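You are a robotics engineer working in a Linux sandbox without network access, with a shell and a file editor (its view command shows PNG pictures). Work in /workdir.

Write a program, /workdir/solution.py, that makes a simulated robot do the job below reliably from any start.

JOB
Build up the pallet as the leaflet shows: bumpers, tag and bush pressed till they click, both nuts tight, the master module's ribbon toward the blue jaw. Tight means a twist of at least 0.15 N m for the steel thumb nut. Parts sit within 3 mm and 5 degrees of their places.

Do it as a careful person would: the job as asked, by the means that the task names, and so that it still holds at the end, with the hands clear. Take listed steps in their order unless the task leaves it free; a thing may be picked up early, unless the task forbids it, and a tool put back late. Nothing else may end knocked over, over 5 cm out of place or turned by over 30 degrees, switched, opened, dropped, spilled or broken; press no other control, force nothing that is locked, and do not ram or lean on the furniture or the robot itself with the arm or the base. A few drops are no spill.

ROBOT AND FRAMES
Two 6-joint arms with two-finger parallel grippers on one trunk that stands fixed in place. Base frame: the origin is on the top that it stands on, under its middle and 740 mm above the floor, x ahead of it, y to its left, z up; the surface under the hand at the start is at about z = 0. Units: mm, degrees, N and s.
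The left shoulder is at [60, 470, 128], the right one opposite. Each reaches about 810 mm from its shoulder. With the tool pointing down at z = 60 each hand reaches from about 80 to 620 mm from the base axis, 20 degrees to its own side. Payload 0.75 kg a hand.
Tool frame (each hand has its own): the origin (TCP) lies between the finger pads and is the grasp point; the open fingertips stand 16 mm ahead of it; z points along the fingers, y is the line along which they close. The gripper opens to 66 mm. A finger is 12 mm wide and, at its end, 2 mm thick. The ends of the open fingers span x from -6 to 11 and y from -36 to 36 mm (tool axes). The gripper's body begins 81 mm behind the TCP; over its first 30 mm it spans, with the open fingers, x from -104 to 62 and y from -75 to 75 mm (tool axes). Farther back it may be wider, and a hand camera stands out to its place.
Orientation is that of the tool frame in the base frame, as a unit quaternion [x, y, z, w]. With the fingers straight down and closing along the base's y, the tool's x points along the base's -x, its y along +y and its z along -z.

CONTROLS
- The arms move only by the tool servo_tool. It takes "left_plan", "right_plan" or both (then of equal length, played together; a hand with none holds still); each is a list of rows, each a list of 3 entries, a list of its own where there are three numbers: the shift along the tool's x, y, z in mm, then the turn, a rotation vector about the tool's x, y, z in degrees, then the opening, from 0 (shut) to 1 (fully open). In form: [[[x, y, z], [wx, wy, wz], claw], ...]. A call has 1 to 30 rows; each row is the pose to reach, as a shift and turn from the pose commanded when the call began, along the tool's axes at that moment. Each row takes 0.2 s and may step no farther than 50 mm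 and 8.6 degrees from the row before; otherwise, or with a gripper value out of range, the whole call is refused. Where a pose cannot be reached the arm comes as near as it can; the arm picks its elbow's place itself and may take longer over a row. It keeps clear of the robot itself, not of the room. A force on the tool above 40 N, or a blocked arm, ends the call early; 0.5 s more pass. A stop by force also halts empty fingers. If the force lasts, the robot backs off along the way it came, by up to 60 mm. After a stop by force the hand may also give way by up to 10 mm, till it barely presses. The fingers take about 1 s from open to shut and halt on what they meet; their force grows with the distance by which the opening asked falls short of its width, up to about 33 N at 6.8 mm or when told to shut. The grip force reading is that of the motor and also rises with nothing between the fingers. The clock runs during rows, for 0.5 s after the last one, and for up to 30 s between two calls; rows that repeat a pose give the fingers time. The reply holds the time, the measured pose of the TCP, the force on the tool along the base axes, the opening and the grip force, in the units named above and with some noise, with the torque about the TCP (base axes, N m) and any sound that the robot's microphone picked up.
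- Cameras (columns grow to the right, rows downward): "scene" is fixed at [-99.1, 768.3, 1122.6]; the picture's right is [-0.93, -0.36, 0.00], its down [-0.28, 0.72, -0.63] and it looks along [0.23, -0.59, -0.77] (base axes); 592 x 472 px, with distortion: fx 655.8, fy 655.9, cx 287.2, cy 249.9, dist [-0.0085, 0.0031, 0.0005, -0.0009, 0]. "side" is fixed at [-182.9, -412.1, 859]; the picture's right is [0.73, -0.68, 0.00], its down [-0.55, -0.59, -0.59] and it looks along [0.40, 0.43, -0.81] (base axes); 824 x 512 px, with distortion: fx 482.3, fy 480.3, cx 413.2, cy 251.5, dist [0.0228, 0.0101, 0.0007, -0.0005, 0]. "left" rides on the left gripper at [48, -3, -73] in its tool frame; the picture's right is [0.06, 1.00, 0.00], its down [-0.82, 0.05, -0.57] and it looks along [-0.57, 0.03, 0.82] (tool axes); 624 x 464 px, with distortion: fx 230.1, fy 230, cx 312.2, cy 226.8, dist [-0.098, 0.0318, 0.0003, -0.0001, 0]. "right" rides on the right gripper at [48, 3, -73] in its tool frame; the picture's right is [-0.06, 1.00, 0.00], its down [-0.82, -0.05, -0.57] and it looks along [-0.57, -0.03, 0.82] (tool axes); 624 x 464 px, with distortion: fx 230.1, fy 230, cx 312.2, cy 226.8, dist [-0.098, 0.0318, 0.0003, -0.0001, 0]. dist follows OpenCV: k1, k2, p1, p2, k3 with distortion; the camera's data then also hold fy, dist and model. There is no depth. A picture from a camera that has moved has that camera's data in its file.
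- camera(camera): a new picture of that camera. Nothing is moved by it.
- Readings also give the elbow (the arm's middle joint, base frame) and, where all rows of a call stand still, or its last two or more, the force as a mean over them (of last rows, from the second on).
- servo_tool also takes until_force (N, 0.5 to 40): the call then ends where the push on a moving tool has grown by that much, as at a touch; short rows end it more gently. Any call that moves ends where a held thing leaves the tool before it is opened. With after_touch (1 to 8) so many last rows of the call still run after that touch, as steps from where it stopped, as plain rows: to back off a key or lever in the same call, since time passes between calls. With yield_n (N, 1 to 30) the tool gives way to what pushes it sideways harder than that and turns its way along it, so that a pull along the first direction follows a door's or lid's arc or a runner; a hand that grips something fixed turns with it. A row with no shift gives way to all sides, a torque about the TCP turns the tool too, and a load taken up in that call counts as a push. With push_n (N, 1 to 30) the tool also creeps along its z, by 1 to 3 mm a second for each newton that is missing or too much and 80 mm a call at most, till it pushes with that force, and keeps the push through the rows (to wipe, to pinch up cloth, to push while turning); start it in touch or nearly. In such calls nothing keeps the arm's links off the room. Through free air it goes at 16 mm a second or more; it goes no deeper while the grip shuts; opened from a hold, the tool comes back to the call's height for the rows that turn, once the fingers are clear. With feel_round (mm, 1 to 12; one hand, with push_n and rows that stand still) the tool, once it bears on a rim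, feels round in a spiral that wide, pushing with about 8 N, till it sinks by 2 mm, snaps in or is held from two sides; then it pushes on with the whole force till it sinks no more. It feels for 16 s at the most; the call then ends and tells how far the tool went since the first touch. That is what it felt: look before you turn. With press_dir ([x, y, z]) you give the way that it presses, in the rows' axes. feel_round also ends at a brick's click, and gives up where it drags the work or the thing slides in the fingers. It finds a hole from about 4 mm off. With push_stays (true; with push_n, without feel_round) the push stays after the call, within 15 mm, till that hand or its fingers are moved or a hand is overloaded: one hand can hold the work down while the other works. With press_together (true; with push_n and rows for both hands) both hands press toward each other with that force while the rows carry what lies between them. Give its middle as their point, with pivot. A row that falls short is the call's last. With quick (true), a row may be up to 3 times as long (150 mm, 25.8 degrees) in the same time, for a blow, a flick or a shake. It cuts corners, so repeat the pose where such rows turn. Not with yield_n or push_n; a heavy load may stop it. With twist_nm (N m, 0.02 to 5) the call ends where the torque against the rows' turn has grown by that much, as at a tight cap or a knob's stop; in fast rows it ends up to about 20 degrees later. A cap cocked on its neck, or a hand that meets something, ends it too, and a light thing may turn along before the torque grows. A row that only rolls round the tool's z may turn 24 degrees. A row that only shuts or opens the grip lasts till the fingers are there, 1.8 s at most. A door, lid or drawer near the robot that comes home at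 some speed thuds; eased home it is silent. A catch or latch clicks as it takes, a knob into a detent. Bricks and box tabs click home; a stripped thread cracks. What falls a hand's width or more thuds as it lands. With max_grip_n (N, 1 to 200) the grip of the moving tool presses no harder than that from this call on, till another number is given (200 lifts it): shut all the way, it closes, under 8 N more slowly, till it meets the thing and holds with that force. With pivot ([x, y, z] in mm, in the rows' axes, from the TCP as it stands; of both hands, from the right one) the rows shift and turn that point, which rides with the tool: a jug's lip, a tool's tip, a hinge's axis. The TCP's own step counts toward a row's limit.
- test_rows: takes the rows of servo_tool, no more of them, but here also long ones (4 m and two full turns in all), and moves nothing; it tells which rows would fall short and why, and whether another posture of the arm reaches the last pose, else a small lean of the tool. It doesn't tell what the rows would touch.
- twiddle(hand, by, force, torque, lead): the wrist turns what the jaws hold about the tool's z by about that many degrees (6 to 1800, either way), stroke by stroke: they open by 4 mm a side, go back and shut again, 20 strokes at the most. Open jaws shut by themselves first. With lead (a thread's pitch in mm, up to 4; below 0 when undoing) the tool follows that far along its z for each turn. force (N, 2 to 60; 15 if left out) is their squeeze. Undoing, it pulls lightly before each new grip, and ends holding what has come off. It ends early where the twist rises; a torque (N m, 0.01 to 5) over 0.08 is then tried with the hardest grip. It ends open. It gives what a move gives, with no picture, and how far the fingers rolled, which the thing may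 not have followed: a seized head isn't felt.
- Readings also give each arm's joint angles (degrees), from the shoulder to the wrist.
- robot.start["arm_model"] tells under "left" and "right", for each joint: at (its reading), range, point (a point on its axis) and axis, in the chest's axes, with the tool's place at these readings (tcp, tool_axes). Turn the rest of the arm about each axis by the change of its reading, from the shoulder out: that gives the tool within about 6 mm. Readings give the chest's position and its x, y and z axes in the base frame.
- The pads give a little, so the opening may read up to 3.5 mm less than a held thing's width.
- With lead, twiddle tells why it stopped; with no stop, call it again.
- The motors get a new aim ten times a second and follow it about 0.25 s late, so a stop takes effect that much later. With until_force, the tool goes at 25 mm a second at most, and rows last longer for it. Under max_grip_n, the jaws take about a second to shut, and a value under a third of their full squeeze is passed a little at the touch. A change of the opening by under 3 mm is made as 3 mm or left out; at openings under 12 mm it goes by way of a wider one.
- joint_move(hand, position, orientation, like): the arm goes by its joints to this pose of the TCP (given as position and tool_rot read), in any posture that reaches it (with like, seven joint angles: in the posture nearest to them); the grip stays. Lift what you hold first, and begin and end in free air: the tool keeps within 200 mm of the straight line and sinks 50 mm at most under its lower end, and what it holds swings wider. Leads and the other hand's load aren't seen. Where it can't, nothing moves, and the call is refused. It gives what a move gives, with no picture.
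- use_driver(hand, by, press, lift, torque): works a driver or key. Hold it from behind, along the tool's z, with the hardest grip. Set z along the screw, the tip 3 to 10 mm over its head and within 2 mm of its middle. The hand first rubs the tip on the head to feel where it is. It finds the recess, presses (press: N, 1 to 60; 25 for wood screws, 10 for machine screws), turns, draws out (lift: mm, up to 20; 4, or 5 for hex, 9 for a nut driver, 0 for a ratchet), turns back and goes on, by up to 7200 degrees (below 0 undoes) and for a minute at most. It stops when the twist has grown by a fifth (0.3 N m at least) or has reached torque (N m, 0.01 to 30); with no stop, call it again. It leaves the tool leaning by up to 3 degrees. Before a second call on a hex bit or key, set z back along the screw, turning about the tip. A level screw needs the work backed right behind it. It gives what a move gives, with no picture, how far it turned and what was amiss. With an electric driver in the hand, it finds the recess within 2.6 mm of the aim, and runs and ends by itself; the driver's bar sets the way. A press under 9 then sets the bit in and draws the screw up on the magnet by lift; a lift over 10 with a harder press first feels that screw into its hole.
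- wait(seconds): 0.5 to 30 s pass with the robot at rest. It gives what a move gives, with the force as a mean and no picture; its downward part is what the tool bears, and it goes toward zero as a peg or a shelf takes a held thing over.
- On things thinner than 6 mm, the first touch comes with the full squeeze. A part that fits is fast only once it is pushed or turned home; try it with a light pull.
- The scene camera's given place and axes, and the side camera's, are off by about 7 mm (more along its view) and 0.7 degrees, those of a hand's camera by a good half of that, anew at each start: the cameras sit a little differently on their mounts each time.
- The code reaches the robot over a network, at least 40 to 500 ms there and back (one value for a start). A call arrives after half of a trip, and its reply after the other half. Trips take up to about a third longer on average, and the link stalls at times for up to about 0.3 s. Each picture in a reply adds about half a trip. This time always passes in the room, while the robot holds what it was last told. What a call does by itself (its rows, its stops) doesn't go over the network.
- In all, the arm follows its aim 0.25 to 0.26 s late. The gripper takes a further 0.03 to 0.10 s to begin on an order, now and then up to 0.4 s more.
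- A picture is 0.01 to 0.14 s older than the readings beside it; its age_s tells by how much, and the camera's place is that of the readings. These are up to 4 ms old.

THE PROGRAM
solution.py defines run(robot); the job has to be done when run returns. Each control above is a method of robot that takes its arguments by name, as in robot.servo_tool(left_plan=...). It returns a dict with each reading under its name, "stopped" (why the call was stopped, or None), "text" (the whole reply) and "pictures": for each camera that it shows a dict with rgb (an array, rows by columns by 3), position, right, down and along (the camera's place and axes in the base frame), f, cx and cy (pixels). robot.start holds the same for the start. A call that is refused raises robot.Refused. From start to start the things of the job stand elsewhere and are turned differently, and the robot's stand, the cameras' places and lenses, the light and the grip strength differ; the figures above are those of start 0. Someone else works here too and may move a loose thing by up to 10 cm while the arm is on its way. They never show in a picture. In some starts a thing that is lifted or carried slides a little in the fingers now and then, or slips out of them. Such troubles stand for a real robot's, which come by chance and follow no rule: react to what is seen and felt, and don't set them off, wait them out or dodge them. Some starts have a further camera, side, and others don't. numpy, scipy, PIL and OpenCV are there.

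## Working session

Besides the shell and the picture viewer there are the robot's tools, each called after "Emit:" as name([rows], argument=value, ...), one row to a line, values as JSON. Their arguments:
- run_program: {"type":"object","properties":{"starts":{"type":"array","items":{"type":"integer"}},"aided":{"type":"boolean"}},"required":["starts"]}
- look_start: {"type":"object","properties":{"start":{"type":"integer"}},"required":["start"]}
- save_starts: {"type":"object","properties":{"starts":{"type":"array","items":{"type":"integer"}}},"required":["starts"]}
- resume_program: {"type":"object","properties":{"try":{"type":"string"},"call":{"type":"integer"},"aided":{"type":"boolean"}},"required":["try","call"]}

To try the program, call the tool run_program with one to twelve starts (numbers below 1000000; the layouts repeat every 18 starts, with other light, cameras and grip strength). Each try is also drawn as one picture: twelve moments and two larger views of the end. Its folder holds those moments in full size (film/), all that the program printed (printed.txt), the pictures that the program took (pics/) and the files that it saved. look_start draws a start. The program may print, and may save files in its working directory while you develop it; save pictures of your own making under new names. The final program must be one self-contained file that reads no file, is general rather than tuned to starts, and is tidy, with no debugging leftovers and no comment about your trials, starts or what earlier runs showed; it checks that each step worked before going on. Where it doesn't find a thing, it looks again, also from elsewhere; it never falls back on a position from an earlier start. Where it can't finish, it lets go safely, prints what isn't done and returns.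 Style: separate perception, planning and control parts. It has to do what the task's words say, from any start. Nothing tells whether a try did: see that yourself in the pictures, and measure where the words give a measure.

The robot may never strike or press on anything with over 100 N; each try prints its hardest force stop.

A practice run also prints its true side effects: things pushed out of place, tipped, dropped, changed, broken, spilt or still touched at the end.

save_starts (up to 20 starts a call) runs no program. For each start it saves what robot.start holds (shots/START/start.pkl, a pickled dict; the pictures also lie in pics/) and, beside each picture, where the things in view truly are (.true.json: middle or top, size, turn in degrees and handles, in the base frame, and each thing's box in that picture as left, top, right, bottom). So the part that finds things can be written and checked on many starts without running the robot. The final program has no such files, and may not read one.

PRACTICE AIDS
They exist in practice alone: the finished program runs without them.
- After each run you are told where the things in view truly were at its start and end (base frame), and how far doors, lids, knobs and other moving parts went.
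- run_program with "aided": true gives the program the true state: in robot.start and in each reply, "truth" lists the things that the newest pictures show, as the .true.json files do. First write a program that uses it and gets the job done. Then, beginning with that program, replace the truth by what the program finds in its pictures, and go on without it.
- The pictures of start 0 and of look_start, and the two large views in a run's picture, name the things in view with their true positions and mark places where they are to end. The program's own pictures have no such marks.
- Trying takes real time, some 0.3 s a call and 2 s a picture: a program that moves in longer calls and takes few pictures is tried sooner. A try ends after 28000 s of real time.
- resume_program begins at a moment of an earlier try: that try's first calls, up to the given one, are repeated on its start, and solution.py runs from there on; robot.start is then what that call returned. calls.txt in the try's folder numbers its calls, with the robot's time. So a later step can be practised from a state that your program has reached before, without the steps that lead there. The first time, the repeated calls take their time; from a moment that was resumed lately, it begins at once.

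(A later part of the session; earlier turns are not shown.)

```bash
cd /workdir; ls -la . src dev; wc -l src/*.py; cat dev/build.sh; cat src/0*.py src/10_geometry.py src/20_models.py
```

```text
.:
total 84
drwxr-xr-x  8 agent agent  4096 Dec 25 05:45 .
drwxr-xr-x 22 root  root   4096 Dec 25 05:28 ..
drwxr-xr-x  2 agent agent  4096 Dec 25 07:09 dev
drwxr-xr-x  2 agent agent  4096 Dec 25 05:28 pics
drwxr-xr-x 29 agent agent  4096 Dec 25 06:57 runs
drwxr-xr-x 20 agent agent  4096 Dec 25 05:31 shots
-rw-r--r--  1 agent agent 49298 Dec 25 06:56 solution.py
drwxr-xr-x  2 agent agent  4096 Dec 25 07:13 src
drwxr-xr-x  3 agent agent  4096 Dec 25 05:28 start0

dev:
total 220
drwxr-xr-x 2 agent agent  4096 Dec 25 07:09 .
drwxr-xr-x 8 agent agent  4096 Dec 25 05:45 ..
-rw-r--r-- 1 agent agent  1612 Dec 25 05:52 arm_fit.py
-rw-r--r-- 1 agent agent  2438 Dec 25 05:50 ba.py
-rw-r--r-- 1 agent agent  2066 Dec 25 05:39 ba0.pkl
-rw-r--r-- 1 agent agent  3807 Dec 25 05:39 ba0.py
-rw-r--r-- 1 agent agent  2020 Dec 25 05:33 base0.py
-rw-r--r-- 1 agent agent   533 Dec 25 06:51 brief.py
-rwxr-xr-x 1 agent agent   181 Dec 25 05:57 build.sh
-rw-r--r-- 1 agent agent  4905 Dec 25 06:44 common.py
-rw-r--r-- 1 agent agent   696 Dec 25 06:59 data15.py
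-rw-r--r-- 1 agent agent  1316 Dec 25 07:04 det15.py
-rw-r--r-- 1 agent agent   530 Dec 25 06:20 exp10.py
-rw-r--r-- 1 agent agent  5831 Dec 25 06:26 exp12.py
-rw-r--r-- 1 agent agent  6248 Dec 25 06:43 exp13.py
-rw-r--r-- 1 agent agent  2257 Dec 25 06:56 exp14.py
-rw-r--r-- 1 agent agent  1694 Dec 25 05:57 exp7.py
-rw-r--r-- 1 agent agent  2917 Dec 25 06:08 exp8.py
-rw-r--r-- 1 agent agent   996 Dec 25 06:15 exp9.py
-rw-r--r-- 1 agent agent  2348 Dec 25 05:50 finger_fit.py
-rw-r--r-- 1 agent agent  1075 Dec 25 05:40 kin0.py
-rw-r--r-- 1 agent agent  1614 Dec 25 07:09 lagfit.py
-rw-r--r-- 1 agent agent   663 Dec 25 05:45 load.py
-rw-r--r-- 1 agent agent  6109 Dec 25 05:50 mounts.pkl
-rw-r--r-- 1 agent agent  4308 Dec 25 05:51 pallet_fit.py
-rw-r--r-- 1 agent agent 58290 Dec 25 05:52 palposes.pkl
-rw-r--r-- 1 agent agent  5047 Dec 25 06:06 parts_fit.py
-rw-r--r-- 1 agent agent  4933 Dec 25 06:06 parts_left.pkl
-rw-r--r-- 1 agent agent  5219 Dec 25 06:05 parts_right.pkl
-rw-r--r-- 1 agent agent  1894 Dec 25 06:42 replay12.py
-rw-r--r-- 1 agent agent  1737 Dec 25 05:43 show.py
-rw-r--r-- 1 agent agent  1668 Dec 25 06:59 stats15.py
-rw-r--r-- 1 agent agent  1308 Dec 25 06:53 test_pal.py

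src:
total 92
drwxr-xr-x 2 agent agent  4096 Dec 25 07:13 .
drwxr-xr-x 8 agent agent  4096 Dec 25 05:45 ..
-rw-r--r-- 1 agent agent 10377 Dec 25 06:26 10_geometry.py
-rw-r--r-- 1 agent agent  1960 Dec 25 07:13 20_models.py
-rw-r--r-- 1 agent agent  6417 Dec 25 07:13 25_parts.py
-rw-r--r-- 1 agent agent  9115 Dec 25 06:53 30_edges.py
-rw-r--r-- 1 agent agent  4849 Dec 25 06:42 40_calibration.py
-rw-r--r-- 1 agent agent  8939 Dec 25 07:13 45_views.py
-rw-r--r-- 1 agent agent  7965 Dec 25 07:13 47_workplace.py
-rw-r--r-- 1 agent agent  8725 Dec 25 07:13 50_planning.py
-rw-r--r-- 1 agent agent  7817 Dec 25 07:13 60_arm.py
  256 src/10_geometry.py
   47 src/20_models.py
  134 src/25_parts.py
  181 src/30_edges.py
  105 src/40_calibration.py
  185 src/45_views.py
  157 src/47_workplace.py
  161 src/50_planning.py
  172 src/60_arm.py
 1398 total
#!/bin/bash
# build.sh main_file : solution.py = sources + given main
cd /workdir; cat src/[0-8]*.py $@ > solution.py; python3 -c "import ast;ast.parse(open('solution.py').read())"
import cv2
import numpy as np
from scipy.spatial import ConvexHull
from scipy.spatial.transform import Rotation

# ======================================================================================
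# Geometry. A pose is a 4 x 4 matrix, a twist is (shift in mm, turn in degrees).
# ======================================================================================

RAD = np.pi / 180


def pose(position=(0, 0, 0), rotation=None):
    T = np.eye(4)
    T[:3, 3] = position
    if rotation is not None:
        T[:3, :3] = rotation
    return T


def turn(vector):
    return cv2.Rodrigues(np.asarray(vector, float) * RAD)[0]


def turn_vector(rotation):
    return Rotation.from_matrix(rotation).as_rotvec(degrees=True)


def flat_pose(x, y, z=0.0, yaw=0.0):
    return pose((x, y, z), turn((0, 0, yaw)))


def inverse(T):
    return pose(-T[:3, :3].T @ T[:3, 3], T[:3, :3].T)


def carry(T, points):
    return np.asarray(points, float) @ T[:3, :3].T + T[:3, 3]


def nudged(T, twist):
    """The pose shifted along and turned about its own axes."""
    return T @ pose(twist[:3], turn(twist[3:]))


def twist_between(A, B):
    """The twist in A's axes that takes A to B."""
    D = inverse(A) @ B
    return np.r_[D[:3, 3], turn_vector(D[:3, :3])]


def cross_matrix(v):
    return np.array([[0, -v[2], v[1]], [v[2], 0, -v[0]], [-v[1], v[0], 0]])


def twist_map(T):
    """Takes a twist in T's own axes to the same motion in the axes that T is given in."""
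    R = T[:3, :3]
    return np.block([[R, cross_matrix(T[:3, 3]) @ R * RAD], [np.zeros((3, 3)), R]])


def yaw_of(T):
    return np.arctan2(T[1, 0] - T[0, 1], T[0, 0] + T[1, 1]) / RAD


def tilt_of(T):
    return np.arccos(np.clip(T[2, 2], -1, 1)) / RAD


def wrap(angle, period=360.0):
    return (angle + period / 2) % period - period / 2


def norm(v):
    return float(np.linalg.norm(v))


class Shape:
    """A rigid thing: the edges that a camera can see of it and the solids that hide things."""

    def __init__(self):
        self.lines, self.circles, self.flanks = [], [], []
        self.drums, self.hulls = [], []

    def line(self, a, b):
        self.lines.append((np.array(a, float), np.array(b, float)))
        return self

    def circle(self, x, y, z, radius):
        self.circles.append((x, y, z, radius))
        return self

    def rectangle(self, x, y, z, length, width):
        corners = [(x + i * length / 2, y + j * width / 2, z)
                   for i, j in ((-1, -1), (1, -1), (1, 1), (-1, 1))]
        for k in range(4):
            self.line(corners[k], corners[(k + 1) % 4])
        return self

    def hull(self, points):
        self.hulls.append(np.unique(ConvexHull(points).equations.round(6), axis=0))
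        return self

    def drum(self, x, y, bottom, top, radius, edges="top side foot"):
        self.drums.append((x, y, bottom, top, radius))
        if "top" in edges:
            self.circle(x, y, top, radius)
        if "foot" in edges:
            self.circle(x, y, bottom, radius)
        if "side" in edges:
            self.flanks.append((x, y, bottom, top, radius))
        return self

    def block(self, x, y, bottom, top, length, width, edges="top side foot"):
        plan = [(x + i * length / 2, y + j * width / 2) for i in (-1, 1) for j in (-1, 1)]
        self.hull([(a, b, z) for a, b in plan for z in (bottom, top)])
        if "top" in edges:
            self.rectangle(x, y, top, length, width)
        if "foot" in edges:
            self.rectangle(x, y, bottom, length, width)
        if "side" in edges:
            for a, b in plan:
                self.line((a, b, bottom), (a, b, top))
        return self

    def add(self, other, placed):
        """Takes in another shape that stands upright at the given pose."""
        def moved(x, y):
            return tuple(carry(placed, (x, y, 0))[:2])
        lift, back = placed[2, 3], inverse(placed)
        self.lines += [(carry(placed, a), carry(placed, b)) for a, b in other.lines]
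        self.circles += [(*moved(x, y), z + lift, r) for x, y, z, r in other.circles]
        for own, theirs in ((self.flanks, other.flanks), (self.drums, other.drums)):
            own += [(*moved(x, y), low + lift, high + lift, r) for x, y, low, high, r in theirs]
        self.hulls += [planes @ back for planes in other.hulls]
        return self

    def edge_points(self, eye, pitch):
        """Points on the edges, `pitch` radians apart as seen from `eye`, with their tangents
        and the number of their edge."""
        lines = list(self.lines)
        for x, y, bottom, top, radius in self.flanks:
            reach = np.hypot(eye[0] - x, eye[1] - y)
            if reach > 1.2 * radius:
                bearing, spread = np.arctan2(eye[1] - y, eye[0] - x), np.arccos(radius / reach)
                for angle in (bearing - spread, bearing + spread):
                    a, b = x + radius * np.cos(angle), y + radius * np.sin(angle)
                    lines.append((np.array([a, b, bottom]), np.array([a, b, top])))
        points, tangents = [], []
        for a, b in lines:
            sight = (a + b) / 2 - eye
            count = int(norm(np.cross(b - a, sight)) / (sight @ sight) / pitch)
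            share = np.arange(1, count) / max(count, 1)
            points.append(a + share[:, None] * (b - a))
            tangents.append(np.tile((b - a) / norm(b - a), (len(share), 1)))
        for x, y, z, radius in self.circles:
            count = max(8, int(2 * np.pi * radius / norm(eye - (x, y, z)) / pitch))
            angle = np.arange(count) * 2 * np.pi / count
            spokes = np.c_[np.cos(angle), np.sin(angle), np.zeros(count)]
            points.append(spokes * radius + (x, y, z))
            tangents.append(np.cross((0, 0, 1), spokes))
        numbers = np.repeat(np.arange(len(points)), [len(p) for p in points])
        return np.vstack(points), np.vstack(tangents), numbers

    def hides(self, points, eye, margin):
        """Whether the solids, grown by `margin`, lie between each point and the eye."""
        ray = eye - points
        ray = np.where(np.abs(ray) < 1e-9, 1e-9, ray)
        hidden = np.zeros(len(points), bool)
        for x, y, bottom, top, radius in self.drums:
            offset = points[:, :2] - (x, y)
            a, b = (ray[:, :2] ** 2).sum(1), (offset * ray[:, :2]).sum(1)
            square = b * b - a * ((offset ** 2).sum(1) - (radius + margin) ** 2)
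            root = np.sqrt(np.maximum(square, 0))
            ends = (np.array([[bottom - margin], [top + margin]]) - points[:, 2]) / ray[:, 2]
            enter = np.maximum.reduce([(-b - root) / a, ends.min(0), np.zeros(len(a))])
            leave = np.minimum.reduce([(-b + root) / a, ends.max(0), np.ones(len(a))])
            hidden |= enter < leave
        for planes in self.hulls:
            rate = ray @ planes[:, :3].T
            rate = np.where(np.abs(rate) < 1e-9, 1e-9, rate)
            meet = (margin - planes[:, 3] - points @ planes[:, :3].T) / rate
            enter = np.where(rate < 0, meet, 0).max(1).clip(0, None)
            leave = np.where(rate > 0, meet, 1).min(1).clip(None, 1)
            hidden |= enter < leave
        return hidden

    def clearance(self, points):
        """About how far each point lies outside the solids."""
        gap = np.full(len(points), np.inf)
        for x, y, bottom, top, radius in self.drums:
            sideways = np.hypot(points[:, 0] - x, points[:, 1] - y) - radius
            gap = np.minimum(gap, np.maximum.reduce([sideways, points[:, 2] - top,
                                                     bottom - points[:, 2]]))
        for planes in self.hulls:
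            gap = np.minimum(gap, (points @ planes[:, :3].T + planes[:, 3]).max(1))
        return gap


class Chain:
    """The six moving joints of an arm."""

    JOINTS = [0, 1, 3, 4, 5, 6]
    REACH = 599.0       # from the shoulder to the wrist, with the elbow still a little bent

    def __init__(self, model, chest):
        self.rest = np.array(model["at"], float)[self.JOINTS]
        self.limits = np.array(model["range"], float)[self.JOINTS]
        self.points = np.array(model["point"], float)[self.JOINTS] + chest
        axes = np.array(model["axis"], float)[self.JOINTS]
        self.axes = axes / np.linalg.norm(axes, axis=1, keepdims=True)
        self.tool = pose(np.array(model["tcp"]) + chest,
                         Rotation.from_matrix(np.array(model["tool_axes"]).T).as_matrix())
        self.shoulder = self.points[1]
        self.wrist = carry(inverse(self.tool), self.points[4])

    def forward(self, angles):
        """The tool's pose, and its twist in base axes for a degree of each joint."""
        R, shift = np.eye(3), np.zeros(3)
        axes, points = np.empty((6, 3)), np.empty((6, 3))
        for k in range(6):
            axes[k], points[k] = R @ self.axes[k], R @ self.points[k] + shift
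            R = R @ turn(self.axes[k] * (angles[k] - self.rest[k]))
            shift = points[k] - R @ self.points[k]
        T = pose(shift, R) @ self.tool
        return T, np.vstack([np.cross(axes, T[:3, 3] - points).T * RAD, axes.T])

    def place(self, angles):
        return self.forward(angles)[0]

    def slack(self, goal):
        """How much farther out the goal could lie."""
        offset = carry(goal, self.wrist) - self.shoulder
        return np.sqrt(max(self.REACH ** 2 - offset[2] ** 2, 0)) - norm(offset[:2])

    def solve(self, goal, angles):
        """The joint angles near the given ones that reach the goal, or come near it."""
        outward = turn((0, 0, self.heading(carry(goal, self.wrist))))[:, 0]
        goal = pose(outward * min(self.slack(goal), 0)) @ goal
        angles = np.array(angles, float)
        for _ in range(60):
            T, J = self.forward(angles)
            miss = np.r_[goal[:3, 3] - T[:3, 3], turn_vector(goal[:3, :3] @ T[:3, :3].T)]
            step = np.linalg.solve(J.T @ J + 1e-4 * np.eye(6), J.T @ miss)
            size = np.abs(step).max()
            angles += step * min(1.0, 15 / max(size, 1e-9))
            angles[2] = max(angles[2], 20.0)
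            if size < 1e-3:
                break
        return angles

    def heading(self, position):
        return np.arctan2(position[1] - self.shoulder[1], position[0] - self.shoulder[0]) / RAD

    def span(self, position):
        return norm(np.asarray(position)[:2] - self.shoulder[:2])


# ======================================================================================
# What is known beforehand: the gripper, the pallet and the parts (mm)
# ======================================================================================

DOWN = pose(rotation=np.diag([-1.0, 1.0, -1.0]))
FULL_OPENING = 66.0
TIP_Z = 16.0        # the fingertips along the tool's z
TIP_X = 3.4         # the middle of their ends along the tool's x


def hand_pose(position, yaw, lean=(0, 0, 0)):
    """The tool pointing down, then leant about the base's axes. At yaw 0 its camera looks
    ahead."""
    return pose(position, turn(lean) @ turn((0, 0, yaw))) @ DOWN


def gripper_shape(opening):
    shape = Shape()
    for side in (1, -1):
        def at(x, y, z):
            return x, side * (opening / 2 + y), z
        shape.line(at(8.35, 2.02, 16), at(15.55, 17.79, -20))
        shape.line(at(8.35, -0.08, 16), at(-1.44, -0.08, 16))
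        shape.line(at(-1.44, -0.08, 16), at(-21.62, 5.6, -39))
        shape.hull([at(x, y, 16) for x in (8.35, -1.44) for y in (0, 2)]
                   + [at(x, y, -45) for x in (20.5, -23.8) for y in (6.2, 28.7)])
        shape.hull([at(x, y, -31) for x in (18.5, -20) for y in (4.8, 24)]
                   + [at(x, y, z) for x in (26.5, -35) for y in (6, 42) for z in (-38, -100)])
    return shape


DECK = 14.0         # the pallet's top


def pallet_shape():
    shape = Shape().block(0, 0, 2, DECK - 0.8, 159.6, 159.6)
    for i in (1, -1):
        for j in (1, -1):
            shape.drum(66 * i, 66 * j, DECK, 22, 4, "").circle(66 * i, 66 * j, 23, 2.9)
        shape.drum(58 * i, 0, DECK, 43, 3, "").drum(58 * i, 0, 43, 48.5, 3, "side")
        shape.circle(58 * i, 0, 49.3, 2.7)
    for x in (17, 35):
        shape.drum(x, -58, DECK, 21.5, 2, "").circle(x, -58, 23, 1.15)
    shape.drum(-26, -58, DECK, 17.9, 15.3, "top").drum(0, 58, DECK, 17.9, 14.35, "top")
    return shape.circle(-70, -38, DECK + 0.1, 4.5)cat: 'src/0*.py': No such file or directory
```

```bash
cd /workdir; cat src/25_parts.py
```

```text
def insert_shape():
    shape = Shape().block(0, 0, 0, 9.8, 44, 32, "foot").rectangle(0, 0, 13.5, 44, 32)
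    for i in (1, -1):
        shape.block(20 * i, 0, 0, 13.3, 4, 32, "").block(0, 14 * i, 0, 13.3, 44, 4, "")
        shape.circle(10 * i, 0, 9.8, 2.5)
        for j in (1, -1):
            shape.line((22 * i, 16 * j, 0), (22 * i, 16 * j, 13.5))
    return shape


def plate_shape():
    shape = Shape().block(0, 0, 0, 8, 142, 54).circle(-62, -19, 8, 4.4)
    for x, y in ((-21.75, 0), (-1.75, 0), (19.25, 9), (19.25, -9)):
        shape.drum(x, y, 8, 17, 2, "")
    return shape.circle(58, 0, 8, 3.5).circle(-58, 0, 8, 3.5)


def module_shape():
    shape = Shape().block(0, 0, 0, 2.6, 33.8, 21.8, "foot").block(0, 0, 2.6, 11, 32, 20)
    shape.drum(3.8, 0, 11, 15, 8, "").drum(3.8, 0, 15, 26.3, 4.8, "top")
    return shape.block(11, 2, 11, 25, 7, 5, "").rectangle(-10.2, 4.2, 11, 10.3, 7)


class Paint:
    """Spots on a part and the ranges of their warmth (red against blue), greenness and
    brightness."""

    def __init__(self, x, y, z, radius, warmth, green, bright=(0, 255)):
        angle = np.arange(12) * np.pi / 6
        self.spots = np.c_[x + radius * np.cos(angle), y + radius * np.sin(angle), np.full(12, z)]
        self.ranges = np.array([warmth, green, bright], float)

    def suits(self, colour):
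        red, green, blue = colour
        total = red + green + blue + 1e-3
        measures = np.array([(red - blue) / total, (green - (red + blue) / 2) / total, total / 3])
        return bool(((measures >= self.ranges[:, 0]) & (measures <= self.ranges[:, 1])).all())


GREY = (-0.07, 0.09), (-0.04, 0.04), (75, 255)
BLUE = (-0.5, -0.17), (-0.12, 0.02)
ORANGE = (0.18, 0.6), (-0.12, 0.085)


class Kind:
    """A kind of part. `face` is the height of the face it is known by from above, `period`
    the turn after which it looks the same (0: it is round), `width` what lies between the
    fingers, which close along its y, and `hold` the fingertips' height above its foot.
    A sighting counts if the share `least` of its edges is borne out."""

    def __init__(self, name, shape, paints, least, size, face, period, width, hold):
        self.name, self.shape, self.paints, self.least = name, shape, paints, least
        self.length, self.breadth, self.height = size
        self.face, self.period, self.width, self.hold = face, period, width, hold
        self.radius = np.hypot(*size[:2]) / 2 if period else size[0] / 2


BUMPER = Kind("corner bumper",
              Shape().drum(0, 0, 0, 12.9, 12.0).drum(0, 0, 12.9, 14, 11.1, ""),
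              [Paint(0, 0, 14, 6, (0.1, 0.5), (0.055, 0.2))], 0.55, (24, 24, 14), 13, 0, 24, 3.5)
TARGET = Kind("switch target",
              Shape().block(0, 0, 0, 11.9, 30, 14).circle(9, 0, 11.9, 2.5).circle(-9, 0, 11.9, 2.5),
              [Paint(0, 0, 12, 4, *GREY)], 0.6, (30, 14, 12), 12, 180, 14, 3)
TAG = Kind("data tag",
           Shape().drum(0, 0, 0, 12, 11.9).circle(0, 0, 13, 8.1).circle(0, 0, 13, 6.3),
           [Paint(0, 0, 13, 10, *BLUE)], 0.55, (24, 24, 13), 13, 0, 24, 5.5)
BUSH = Kind("sleeve bush", Shape().drum(0, 0, 0, 14, 10.85).circle(0, 0, 14, 9.1),
            [Paint(0, 0, 14, 10, (0.04, 0.4), (0.01, 0.12))], 0.55, (22, 22, 14), 14, 0, 22, 5.5)
PILLAR = Kind("spacer pillar", Shape().drum(0, 0, 0, 20, 8.9).circle(0, 0, 20, 3.3),
              [Paint(0, 0, 20, 6, (-0.03, 0.15), (-0.02, 0.06), (120, 255))],
              0.52, (18, 18, 20), 20, 0, 18, 5)
PLATE = Kind("nest plate", plate_shape(),
             [Paint(0, 0, 8, 24, *GREY), Paint(-62, -19, 8, 1.5, (0.12, 0.6), (-0.15, 0.085))],
             0.42, (142, 54, 17), 8, 360, 54, 2)
NUT = Kind("steel thumb nut", Shape().drum(0, 0, 4.5, 15, 12.3).circle(0, 0, 15, 3.1),
           [Paint(0, 0, 15, 8, *GREY)], 0.42, (26, 26, 15), 15, 0, 26, 4)
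JAW = Kind("jaw block",
           Shape().block(0, 0, 0, 20.8, 15, 30).circle(0, 9, 20.8, 2.5).circle(0, -9, 20.8, 2.5),
           [Paint(0, 0, 21, 4, *BLUE)], 0.55, (15, 30, 21), 21, 180, 30, 6)
INSERT = Kind("nest insert", insert_shape(), [Paint(0, 0, 9.8, 5, *ORANGE)],
              0.55, (44, 32, 14), 12, 180, 32, 3)
MODULE = Kind("master module", module_shape(),
              [Paint(0, 0, 11, 9.5, (0.08, 0.6), (-0.25, 0.01)),
               Paint(-10.2, 4.2, 11, 2.5, (-0.07, 0.16), (-0.07, 0.04), (90, 255)),
               Paint(-10.5, -5, 11, 2.5, (-0.1, 0.15), (0.01, 0.4), (0, 130))],
              0.45, (34, 22, 27), 11, 360, 20, 5.5)
SLEEVE = Kind("lens sleeve", Shape().drum(0, 0, 0, 22.5, 7.35),
              [Paint(0, 0, 22.5, 4, (-0.12, 0.12), (-0.06, 0.06), (0, 100))],
              0.66, (15, 15, 23), 22.5, 0, 15, 13)
KINDS = (BUMPER, TARGET, TAG, BUSH, PILLAR, PLATE, NUT, JAW, INSERT, MODULE, SLEEVE)


class Part:
    """A part with its pose in the base frame, the covariance of that pose, and how well
    the last picture of it bore the pose out."""

    def __init__(self, kind, placed, spread, support):
        self.kind, self.pose, self.spread, self.support = kind, placed, spread, support

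    @property
    def position(self):
        return self.pose[:3, 3]


class Step:
    """A part's seat in the pallet's axes, the height at which the part first meets what
    guides it there, how it is finished, and the earlier step whose part carries the seat."""

    def __init__(self, kind, seat, entry, finish=None, host=None):
        self.kind, self.seat, self.entry = kind, pose(seat), entry
        self.finish, self.host = finish, host

    def __str__(self):
        return "{} at ({:g}, {:g})".format(self.kind.name, *self.seat[:2, 3])


def leaflet():
    """The leaflet's stages in their order. Within a stage the order is free."""
    bush = Step(BUSH, (0, 58, DECK), 17.9, "click")
    plate = Step(PLATE, (0, 0, 34), 49.3)
    insert = Step(INSERT, (-11.75, 0, 42), 51, host=plate)
    return [[Step(BUMPER, (x, y, DECK), 23, "click") for x in (-66, 66) for y in (-66, 66)],
            [Step(TARGET, (26, -58, DECK), 23)],
            [Step(TAG, (-26, -58, DECK), 17.9, "click")],
            [bush],
            [Step(PILLAR, (x, 0, DECK), 49.3) for x in (-58, 58)],
            [plate],
            [Step(NUT, (x, 0, 42), 49.3, "screw") for x in (-58, 58)],
            [insert],
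            [Step(JAW, (19.25, 0, 42), 51, host=plate)],
            [Step(MODULE, (-11.75, 0, 51.8), 55.5, host=insert)],
            [Step(SLEEVE, (0, 58, 17), 28, host=bush)]]
```

```bash
cd /workdir; cat src/30_edges.py src/40_calibration.py src/45_views.py
```

```text
# ======================================================================================
# Perception: pictures, and fitting shapes to their edges
# ======================================================================================

def edge_field(image, blur, half_contrast=12.0):
    """The edges of a colour image as vectors at twice the angle of their normals. Their
    length nears 1 for all edges that are well above the given contrast."""
    dx, dy = (cv2.Sobel(image, cv2.CV_32F, k, 1 - k, scale=1 / 8) for k in (1, 0))
    xx, yy, xy = ((a * b).sum(2) for a, b in ((dx, dx), (dy, dy), (dx, dy)))
    field = np.dstack([xx - yy, 2 * xy]) / (xx + yy + half_contrast ** 2)[:, :, None]
    return cv2.GaussianBlur(field, (0, 0), blur)


def doubled(normals):
    x, y = normals.T
    return np.c_[x * x - y * y, 2 * x * y]


class Picture:
    """A picture with its lens. Camera axes: x to the right, y down, z along the view."""

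    def __init__(self, data):
        self.rgb = np.asarray(data["rgb"])[:, :, :3]
        self.smooth = cv2.GaussianBlur(self.rgb.astype(np.float32), (0, 0), 0.6)
        self.height, self.width = self.rgb.shape[:2]
        self.focal = np.array([data["f"], data.get("fy", data["f"])], float)
        self.centre = np.array([data["cx"], data["cy"]], float)
        self.dist = np.array(data.get("dist", np.zeros(5)), float)
        axes = np.array([data["right"], data["down"], data["along"]], float).T
        self.given = pose(data["position"], Rotation.from_matrix(axes).as_matrix())
        self.edges = edge_field(self.smooth, 0.7)

    def project(self, points):
        depth = np.maximum(points[:, 2], 1e-3)
        x, y = points[:, 0] / depth, points[:, 1] / depth
        k1, k2, p1, p2, k3 = self.dist
        r2 = x * x + y * y
        gain = 1 + np.minimum(r2, 4) * (k1 + np.minimum(r2, 4) * (k2 + np.minimum(r2, 4) * k3))
        return np.c_[x * gain + 2 * p1 * x * y + p2 * (r2 + 2 * x * x),
                     y * gain + p1 * (r2 + 2 * y * y) + 2 * p2 * x * y] * self.focal + self.centre

    def inside(self, pixels, border=3):
        return ((pixels > border) & (pixels < (self.width - 1 - border,
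                                               self.height - 1 - border))).all(1)

    def rays(self, pixels):
        lens = np.array([[self.focal[0], 0, self.centre[0]], [0, self.focal[1], self.centre[1]],
                         [0, 0, 1]])
        pixels = np.asarray(pixels, float).reshape(-1, 1, 2)
        criteria = (cv2.TERM_CRITERIA_COUNT, 30, 0)
        flat = cv2.undistortPointsIter(pixels, lens, self.dist, None, None, criteria)[:, 0]
        return np.c_[flat, np.ones(len(flat))]

    def colours(self, pixels):
        """The colours at a 2-D array of pixel places."""
        return cv2.remap(self.smooth, pixels.astype(np.float32), None, cv2.INTER_CUBIC,
                         borderMode=cv2.BORDER_REPLICATE)


class Outline:
    """The visible edge points of a shape, each with the picture's contrast across it."""

    STEP = 0.5

    def __init__(self, picture, shape, placed, others, reach, spacing=2.5):
        eye = inverse(placed)[:3, 3]
        points, tangents, numbers = shape.edge_points(eye, spacing / picture.focal[0])
        seen = carry(placed, points)
        keep = (seen[:, 2] > 15) & picture.inside(picture.project(seen))
        keep &= ~shape.hides(points, eye, -0.12)
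        for other, where, margin in others:
            back = inverse(where)
            keep[keep] = ~other.hides(carry(back, seen[keep]), back[:3, 3], margin)
        self.keep = keep
        self.points, self.numbers, seen = points[keep], numbers[keep], seen[keep]
        self.count = len(seen)
        if not self.count:
            return
        self.pixels = picture.project(seen)
        rates = np.stack([(picture.project(seen + 0.01 * axis) - self.pixels) * 100
                          for axis in placed[:3, :3].T], axis=2)
        along = np.einsum("nij,nj->ni", rates, tangents[keep])
        along /= np.linalg.norm(along, axis=1, keepdims=True) + 1e-9
        self.normals = np.c_[along[:, 1], -along[:, 0]]
        by_shift = np.einsum("ni,nij->nj", self.normals, rates)
        self.jacobian = np.c_[by_shift, np.cross(self.points, by_shift) * RAD]
        self.flow = np.concatenate([rates, np.cross(self.points[:, None], rates) * RAD], axis=2)
        self.half = int(reach / self.STEP) + 2
        offsets = np.arange(-self.half - 1, self.half + 2) * self.STEP
        grid = self.pixels[:, None] + offsets[None, :, None] * self.normals[:, None]
        profile = sum(picture.colours(grid + s * along[:, None]) for s in (-0.9, 0, 0.9)) / 3
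        self.slope = profile[:, 2:] - profile[:, :-2]
        self.contrast = np.linalg.norm(self.slope, axis=2)

    def peaks(self):
        """Offsets and strengths of the contrast's maxima; the strength is 0 elsewhere."""
        left, mid, right = self.contrast[:, :-2], self.contrast[:, 1:-1], self.contrast[:, 2:]
        found = (mid > left) & (mid >= right)
        fine = 0.5 * (left - right) / np.minimum(left - 2 * mid + right, -1e-6)
        offsets = (np.arange(1 - self.half, self.half) + np.where(found, fine, 0)) * self.STEP
        return offsets, np.where(found, mid, 0)

    def matches(self, expected, width):
        """For each point the edge that best fits its expected offset, and a weight for it."""
        offsets, strength = self.peaks()
        merit = strength * np.exp(-0.5 * ((offsets - expected[:, None]) / (1.5 * width)) ** 2)
        pick = np.arange(self.count), merit.argmax(1)
        offset, strength = offsets[pick], strength[pick]
        weight = strength ** 4 / (strength ** 4 + 9.0 ** 4)
        return offset, weight / (1 + ((offset - expected) / width) ** 2) ** 2

    def evidence(self, width):
        """Normal equations for the twist that moves the points onto their edges. Each edge
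        may lie a little to one side as a whole, which is left out of the evidence."""
        offset, weight = self.matches(np.zeros(self.count), width)
        weight = weight / max(0.3, width / 2) ** 2
        J = self.jacobian
        members = (self.numbers[:, None] == np.unique(self.numbers)) * weight[:, None]
        shared = J.T @ members
        scaled = shared / (members.sum(0) + 1 / max(0.15, width / 5) ** 2)
        return (J.T @ (weight[:, None] * J) - scaled @ shared.T,
                J.T @ (weight * offset) - scaled @ (members.T @ offset))

    def support(self):
        """The share of the points that lie on an edge."""
        return float(self.matches(np.zeros(self.count), 1.0)[1].mean()) if self.count else 0.0


class Fit:
    """The pose of a shape in the camera's axes that best suits the picture and a first guess.
    `spread` is the covariance of the guess, as a twist in the shape's axes."""

    FEWEST = 12

    def __init__(self, picture, shape, guess, spread, others=()):
        self.pose, self.information = guess, np.zeros((6, 6))
        self.support, self.count = 0.0, 0
        self.outline = None
        trust = np.linalg.inv(spread)
        if not self._search(picture, shape, spread, others):
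            return
        for width in (1.6, 1.0, 0.7, 0.55):
            outline = Outline(picture, shape, self.pose, others, 2 + 2 * width)
            if outline.count < self.FEWEST:
                return
            self.information, pull = outline.evidence(width)
            pull += trust @ twist_between(self.pose, guess)
            self.pose = nudged(self.pose, np.linalg.solve(self.information + trust, pull))
        self.outline = Outline(picture, shape, self.pose, others, 3)
        self.support, self.count = self.outline.support(), self.outline.count
        self.spread = np.linalg.inv(self.information + trust)
        moved = twist_between(guess, self.pose)
        self.surprise = float(np.sqrt(moved @ trust @ moved))

    def _search(self, picture, shape, spread, others):
        """Tries many poses about the guess, in ever narrower rounds."""
        draws = np.random.default_rng(0).normal(size=(2500, 6))
        draws[0] = 0
        root = np.linalg.cholesky(spread)
        for scale in (1.2, 0.5, 0.22, 0.1):
            outline = Outline(picture, shape, self.pose, others, 1, 3.5)
            if outline.count < self.FEWEST / 2:
                return False
            wander = scale * np.sqrt(((outline.jacobian @ root) ** 2).sum(1).mean())
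            if wander < 0.6:
                break
            field = cv2.GaussianBlur(picture.edges, (0, 0), max(0.3, wander / 7))
            twists = scale * draws @ root.T
            pixels = outline.pixels + (twists @ outline.flow.reshape(-1, 6).T).reshape(
                len(twists), -1, 2)
            found = cv2.remap(field, pixels.astype(np.float32), None, cv2.INTER_LINEAR)
            merit = found.reshape(len(twists), -1) @ doubled(outline.normals).ravel()
            merit *= 1 - 0.006 * scale ** 2 * (draws ** 2).sum(1)
            self.pose = nudged(self.pose, twists[merit.argmax()])
        return True


def variances(*deviations):
    return np.diag(np.square(np.array(deviations, float)))


# ======================================================================================
# Perception: where the hands truly are
# ======================================================================================

class Calibration:
    """Joint offsets, sag and camera mount of both arms, and the pallet's place, from
    sightings of the pallet and of the fingers."""

    ARM_SPREAD = np.array([2.5, 1.5, 1.5, 4.5, 2.5, 3.5,        # joint offsets
                           0.5, 0.5,                            # sag of shoulder and elbow
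                           2.6, 2.6, 5.0, 0.3, 0.3, 0.3])       # camera mount
    SIZE = len(ARM_SPREAD)
    DRIFT = np.array([0.03, 0.04, 0.06, 0.1, 0.1, 0.1])
    READING_SPREAD = np.array([0.15, 0.15, 0.2, 0.05, 0.05, 0.05])

    def __init__(self, chains, mounts):
        self.chains, self.mounts = chains, mounts
        self.slots = {side: k * self.SIZE for k, side in enumerate(chains)}
        self.covariance = variances(*self.ARM_SPREAD, *self.ARM_SPREAD, 30, 30, 10)
        self.values = np.zeros(len(self.covariance))
        self.loosen(0)

    def loosen(self, slide, side=None):
        """Sums up the sightings so far, and allows that the pallet may since have slid by
        some millimetres and that the given arm's offsets may have drifted."""
        drift = np.zeros(len(self.values))
        drift[-3:] = slide, slide, 0.6 * slide
        if side:
            drift[self.slots[side]:self.slots[side] + 6] = self.DRIFT
        self.covariance = self.covariance + variances(*drift)
        self.prior, self.trust = self.values.copy(), np.linalg.inv(self.covariance)
        self.sightings = []

    @property
    def pallet(self):
        x, y, yaw = self.values[-3:]
        return flat_pose(x, y, 0, yaw)

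    def expect_pallet(self, placed):
        self.prior[-3:] = self.values[-3:] = placed[0, 3], placed[1, 3], yaw_of(placed)

    def _own(self, side):
        return self.values[self.slots[side]:self.slots[side] + self.SIZE]

    def _levers(self, side, angles):
        J = self.chains[side].forward(angles)[1]
        return -J[2, 1:3] / RAD / 300 - (1.5, 1.0)

    def offsets(self, side, angles):
        own = self._own(side)
        offsets = own[:6].copy()
        offsets[1:3] += own[6:8] * self._levers(side, angles)
        return offsets

    def tool(self, side, angles):
        return self.chains[side].place(angles + self.offsets(side, angles))

    def mount(self, side):
        return nudged(self.mounts[side], self._own(side)[8:])

    def camera(self, side, angles):
        return self.tool(side, angles) @ self.mount(side)

    def predict(self, side, angles):
        """The pallet (the tool, if no angles are given) in the camera's axes, how its twist
        depends on the values, and how it depends on a twist of the tool."""
        slot, rates = self.slots[side], np.zeros((6, len(self.values)))
        if angles is None:
            seen, by_tool = inverse(self.mount(side)), np.zeros((6, 6))
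        else:
            T, J = self.chains[side].forward(angles + self.offsets(side, angles))
            seen = inverse(T @ self.mount(side)) @ self.pallet
            by_tool = -twist_map(inverse(self.pallet) @ pose(T[:3, 3]))
            rates[:, slot:slot + 6] = by_tool @ J
            rates[:, slot + 6:slot + 8] = by_tool @ J[:, 1:3] * self._levers(side, angles)
            rates[:3, -3:-1] = self.pallet[:2, :3].T
            rates[5, -1] = 1
        rates[:, slot + 8:slot + 14] = -twist_map(inverse(seen))
        return seen, rates, by_tool

    def expectation(self, side, angles, looseness=3.0):
        """A first guess and its covariance for a Fit of the pallet or of the fingers."""
        seen, rates, by_tool = self.predict(side, angles)
        noise = by_tool @ np.diag((looseness * self.READING_SPREAD) ** 2) @ by_tool.T
        return seen, rates @ self.covariance @ rates.T + noise + 1e-4 * np.eye(6)

    def add(self, side, angles, fit):
        self.sightings.append((side, angles, fit.pose, fit.information))
        for _ in range(3):
            self._improve()

    def _improve(self):
        normal, pull = self.trust.copy(), self.trust @ (self.prior - self.values)
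        for age, (side, angles, measured, information) in enumerate(reversed(self.sightings)):
            seen, rates, by_tool = self.predict(side, angles)
            noise = variances(0.1, 0.1, 0.1, 0.03, 0.03, 0.03)
            if angles is not None:
                noise = by_tool @ np.diag((1 + age) * self.READING_SPREAD ** 2) @ by_tool.T
            weight = np.linalg.solve(np.eye(6) + information @ noise, information)
            normal += rates.T @ weight @ rates
            pull += rates.T @ weight @ twist_between(seen, measured)
        self.covariance = np.linalg.inv(normal)
        self.values += self.covariance @ pull


# ======================================================================================
# Perception: finding things in the picture of a hand's camera
# ======================================================================================

class View:
    """A hand camera's picture and where it was taken from."""

    def __init__(self, picture, calibration, side, angles, opening):
        self.picture, self.calibration = picture, calibration
        self.side, self.angles = side, angles
        self.fingers = gripper_shape(opening)

    @property
    def tool(self):
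        return self.calibration.tool(self.side, self.angles)

    @property
    def camera(self):
        return self.calibration.camera(self.side, self.angles)

    def in_the_way(self, things):
        """The fingers and the given (shape, pose) pairs, as a Fit takes them."""
        back = inverse(self.camera)
        return [(self.fingers, inverse(self.calibration.mount(self.side)), 1.0)] + [
            (shape, back @ placed, 1.2) for shape, placed in things]

    def fit(self, shape, guess, spread, things=()):
        """A Fit for a guess in the base frame; its result in that frame is `placed`."""
        fit = Fit(self.picture, shape, inverse(self.camera) @ guess, spread,
                  self.in_the_way(things))
        fit.placed = self.camera @ fit.pose
        return fit

    def sight_fingers(self):
        fit = Fit(self.picture, self.fingers, *self.calibration.expectation(self.side, None))
        if fit.support > 0.5:
            self.calibration.add(self.side, None, fit)
        return fit

    def sight_pallet(self, shape, things=(), least=0.5):
        """Corrects the calibration by the pallet; tells whether it was where expected."""
        fit = Fit(self.picture, shape, *self.calibration.expectation(self.side, self.angles),
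                  self.in_the_way(things))
        seen = fit.support > least and fit.count > 60
        if not seen or fit.surprise > 3: trace("pallet", self.side, fit.support, fit.count, fit.count and fit.surprise)  #dev
        if seen:
            self.calibration.add(self.side, self.angles, fit)
        return seen

    def shows(self, points):
        """The pixels of points in the base frame, and whether the fingers leave them free."""
        seen = carry(inverse(self.camera), points)
        pixels = self.picture.project(seen)
        free = (seen[:, 2] > 0.5 * np.hypot(seen[:, 0], seen[:, 1])) & self.picture.inside(pixels)
        mount = self.calibration.mount(self.side)
        free[free] = ~self.fingers.hides(carry(mount, seen[free]), mount[:3, 3], 2.0)
        return pixels, free

    def has_colours(self, kind, placed, hidden_counts=False):
        """Whether a part of this kind at this pose would explain the colours seen there."""
        def borne_out(paint):
            pixels, free = self.shows(carry(placed, paint.spots))
            if free.mean() < 0.7:
                return hidden_counts
            return paint.suits(np.median(self.picture.colours(pixels[None, free])[0], axis=0))
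        return all(borne_out(paint) for paint in kind.paints)


class TopView:
    """A view redrawn from above, true to scale on a level plane. Columns run along the
    base's x and rows along its y."""

    def __init__(self, view, height, pitch, centre=None, radius=300):
        eye = view.camera[:3, 3]
        if centre is None:
            centre, radius = eye[:2], min(radius, 1.25 * (eye[2] - height))
        self.pitch, self.corner = pitch, np.asarray(centre[:2]) - radius
        knots = np.linspace(0, 2 * radius, 81)
        x, y = np.meshgrid(self.corner[0] + knots, self.corner[1] + knots)
        pixels, free = view.shows(np.c_[x.ravel(), y.ravel(), np.full(x.size, height)])
        table = np.c_[pixels, free].reshape(81, 81, 3).astype(np.float32)
        at = np.arange(0, 2 * radius, pitch, dtype=np.float32) * np.float32(40 / radius)
        table = cv2.remap(table, *np.meshgrid(at, at), cv2.INTER_LINEAR)
        column, row, width, height = cv2.boundingRect((table[:, :, 2] > 0.6).astype(np.uint8))
        table = table[row:row + max(height, 1), column:column + max(width, 1)]
        self.corner = self.place(row, column)
        self.valid = table[:, :, 2] > 0.6
        self.image = view.picture.colours(table[:, :, :2])

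    def place(self, row, column):
        return self.corner + self.pitch * np.hstack([column, row])


def peaks_of(score, apart, most):
    """Rows and columns of the highest local maxima."""
    crest = cv2.dilate(score, np.ones((2 * apart + 1, 2 * apart + 1), np.uint8))
    rows, columns = np.nonzero((score == crest) & (score > 0))
    order = np.argsort(-score[rows, columns])[:most]
    return list(zip(rows[order], columns[order]))


def find_pallet(view, shape):
    """Looks for a dark square of the pallet's size and returns the best Fit there, if any."""
    top = TopView(view, DECK, 4.0, view.camera[:3, 3], 360)
    valid = top.valid.astype(np.float32)
    shade = np.log(top.image.max(2).clip(20, None))
    dark = np.tanh(4 * (np.percentile(shade[top.valid], 65) - 0.4 - shade)) * valid
    offsets = np.stack(np.meshgrid(*[np.arange(-36, 37) * top.pitch] * 2), axis=2)
    yaws, scores = np.arange(0, 90, 5), []
    for yaw in yaws:
        reach = np.abs(offsets @ turn((0, 0, yaw))[:2, :2]).max(2)
        pattern = np.select([reach < 80, reach < 104], [1, -1], 0).astype(np.float32)
        scores.append(cv2.filter2D(dark, -1, pattern, borderType=cv2.BORDER_CONSTANT))
    scores = np.array(scores, np.float32)
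    for row, column in peaks_of(scores.max(0), 15, 2):
        yaw = yaws[scores[:, row, column].argmax()]
        fits = [view.fit(shape, flat_pose(*top.place(row, column), 0, yaw + quarter),
                         variances(6, 6, 8, 3.5, 3.5, 2.5)) for quarter in (0, 90, 180, 270)]
        fits = [view.fit(shape, fit.placed, variances(2, 2, 3, 1.5, 1.5, 1)) for fit in fits]
        best = max(fits, key=lambda fit: fit.support)
        if best.support > 0.72 and best.count > 120:
            return best
    return None


def face_pattern(kind, yaw, pitch):
    """The edge field of a part's face as seen from above."""
    points, tangents, _ = kind.shape.edge_points(np.array([0, 0, 1e4]), 0.5e-4 * pitch)
    on_face = np.abs(points[:, 2] - kind.face) < 2.5
    spin = turn((0, 0, yaw))[:2, :2].T
    half = int(kind.radius / pitch) + 2
    cells = np.rint(points[on_face, :2] @ spin / pitch).astype(int) + half
    pattern = np.zeros((2 * half + 1, 2 * half + 1, 2), np.float32)
    np.add.at(pattern, (cells[:, 1], cells[:, 0]), -doubled(tangents[on_face, :2] @ spin))
    return pattern / on_face.sum()


def likely_places(view, kind, floor, centre, radius):
    """Poses at which the edges of a kind's face match the picture, the best first."""
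    pitch = max(0.8, (view.camera[2, 3] - floor) / 220)
    top = TopView(view, floor + kind.face, pitch, centre, radius)
    field = edge_field(top.image, 0.9, 7.0) * top.valid[:, :, None]
    step = np.clip(170 / kind.radius, 2.5, 12)
    yaws = np.linspace(0, 180, int(180 / step), endpoint=False) if kind.period else np.zeros(1)
    best = np.zeros(top.valid.shape, np.float32)
    best_yaw = best.copy()
    for yaw in yaws:
        pattern = face_pattern(kind, yaw, pitch)
        score = sum(cv2.filter2D(field[:, :, k], -1, pattern[:, :, k]) for k in (0, 1))
        best_yaw[score > best], best = yaw, np.maximum(best, score)
    return [flat_pose(*top.place(row, column), floor, best_yaw[row, column] + flip)
            for row, column in peaks_of(best * (best > 0.12), 5, 25)
            for flip in ((0, 180) if kind.period == 360 else (0,))]


def find_parts(view, kinds, floor=2.0, centre=None, radius=300):
    """The parts of the given kinds that stand upright at about the floor's height."""
    found = []
    for kind in kinds:
        guesses = [guess for guess in likely_places(view, kind, floor, centre, radius)
                   if view.has_colours(kind, guess)]
        for guess in guesses[:6]:
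            fit = view.fit(kind.shape, guess,
                           variances(1.5, 1.5, 2.5, 0.7, 0.7, 3 if kind.period else 0.1))
            if fit.support > kind.least and fit.count > 20 and view.has_colours(kind, fit.placed):
                found.append(Part(kind, fit.placed, fit.spread, fit.support))
    return without_overlaps(found)


def overlap(first, second):
    """Whether the middle of either part lies within the plan of the other."""
    def within(part, other):
        x, y, _ = np.abs(carry(inverse(other.pose), part.position))
        return x < other.kind.length / 2 + 3 and y < other.kind.breadth / 2 + 3
    return within(first, second) or within(second, first)


def without_overlaps(parts):
    kept = []
    for part in sorted(parts, key=lambda part: -part.support):
        if not any(overlap(part, other) for other in kept):
            kept.append(part)
    return kept
```

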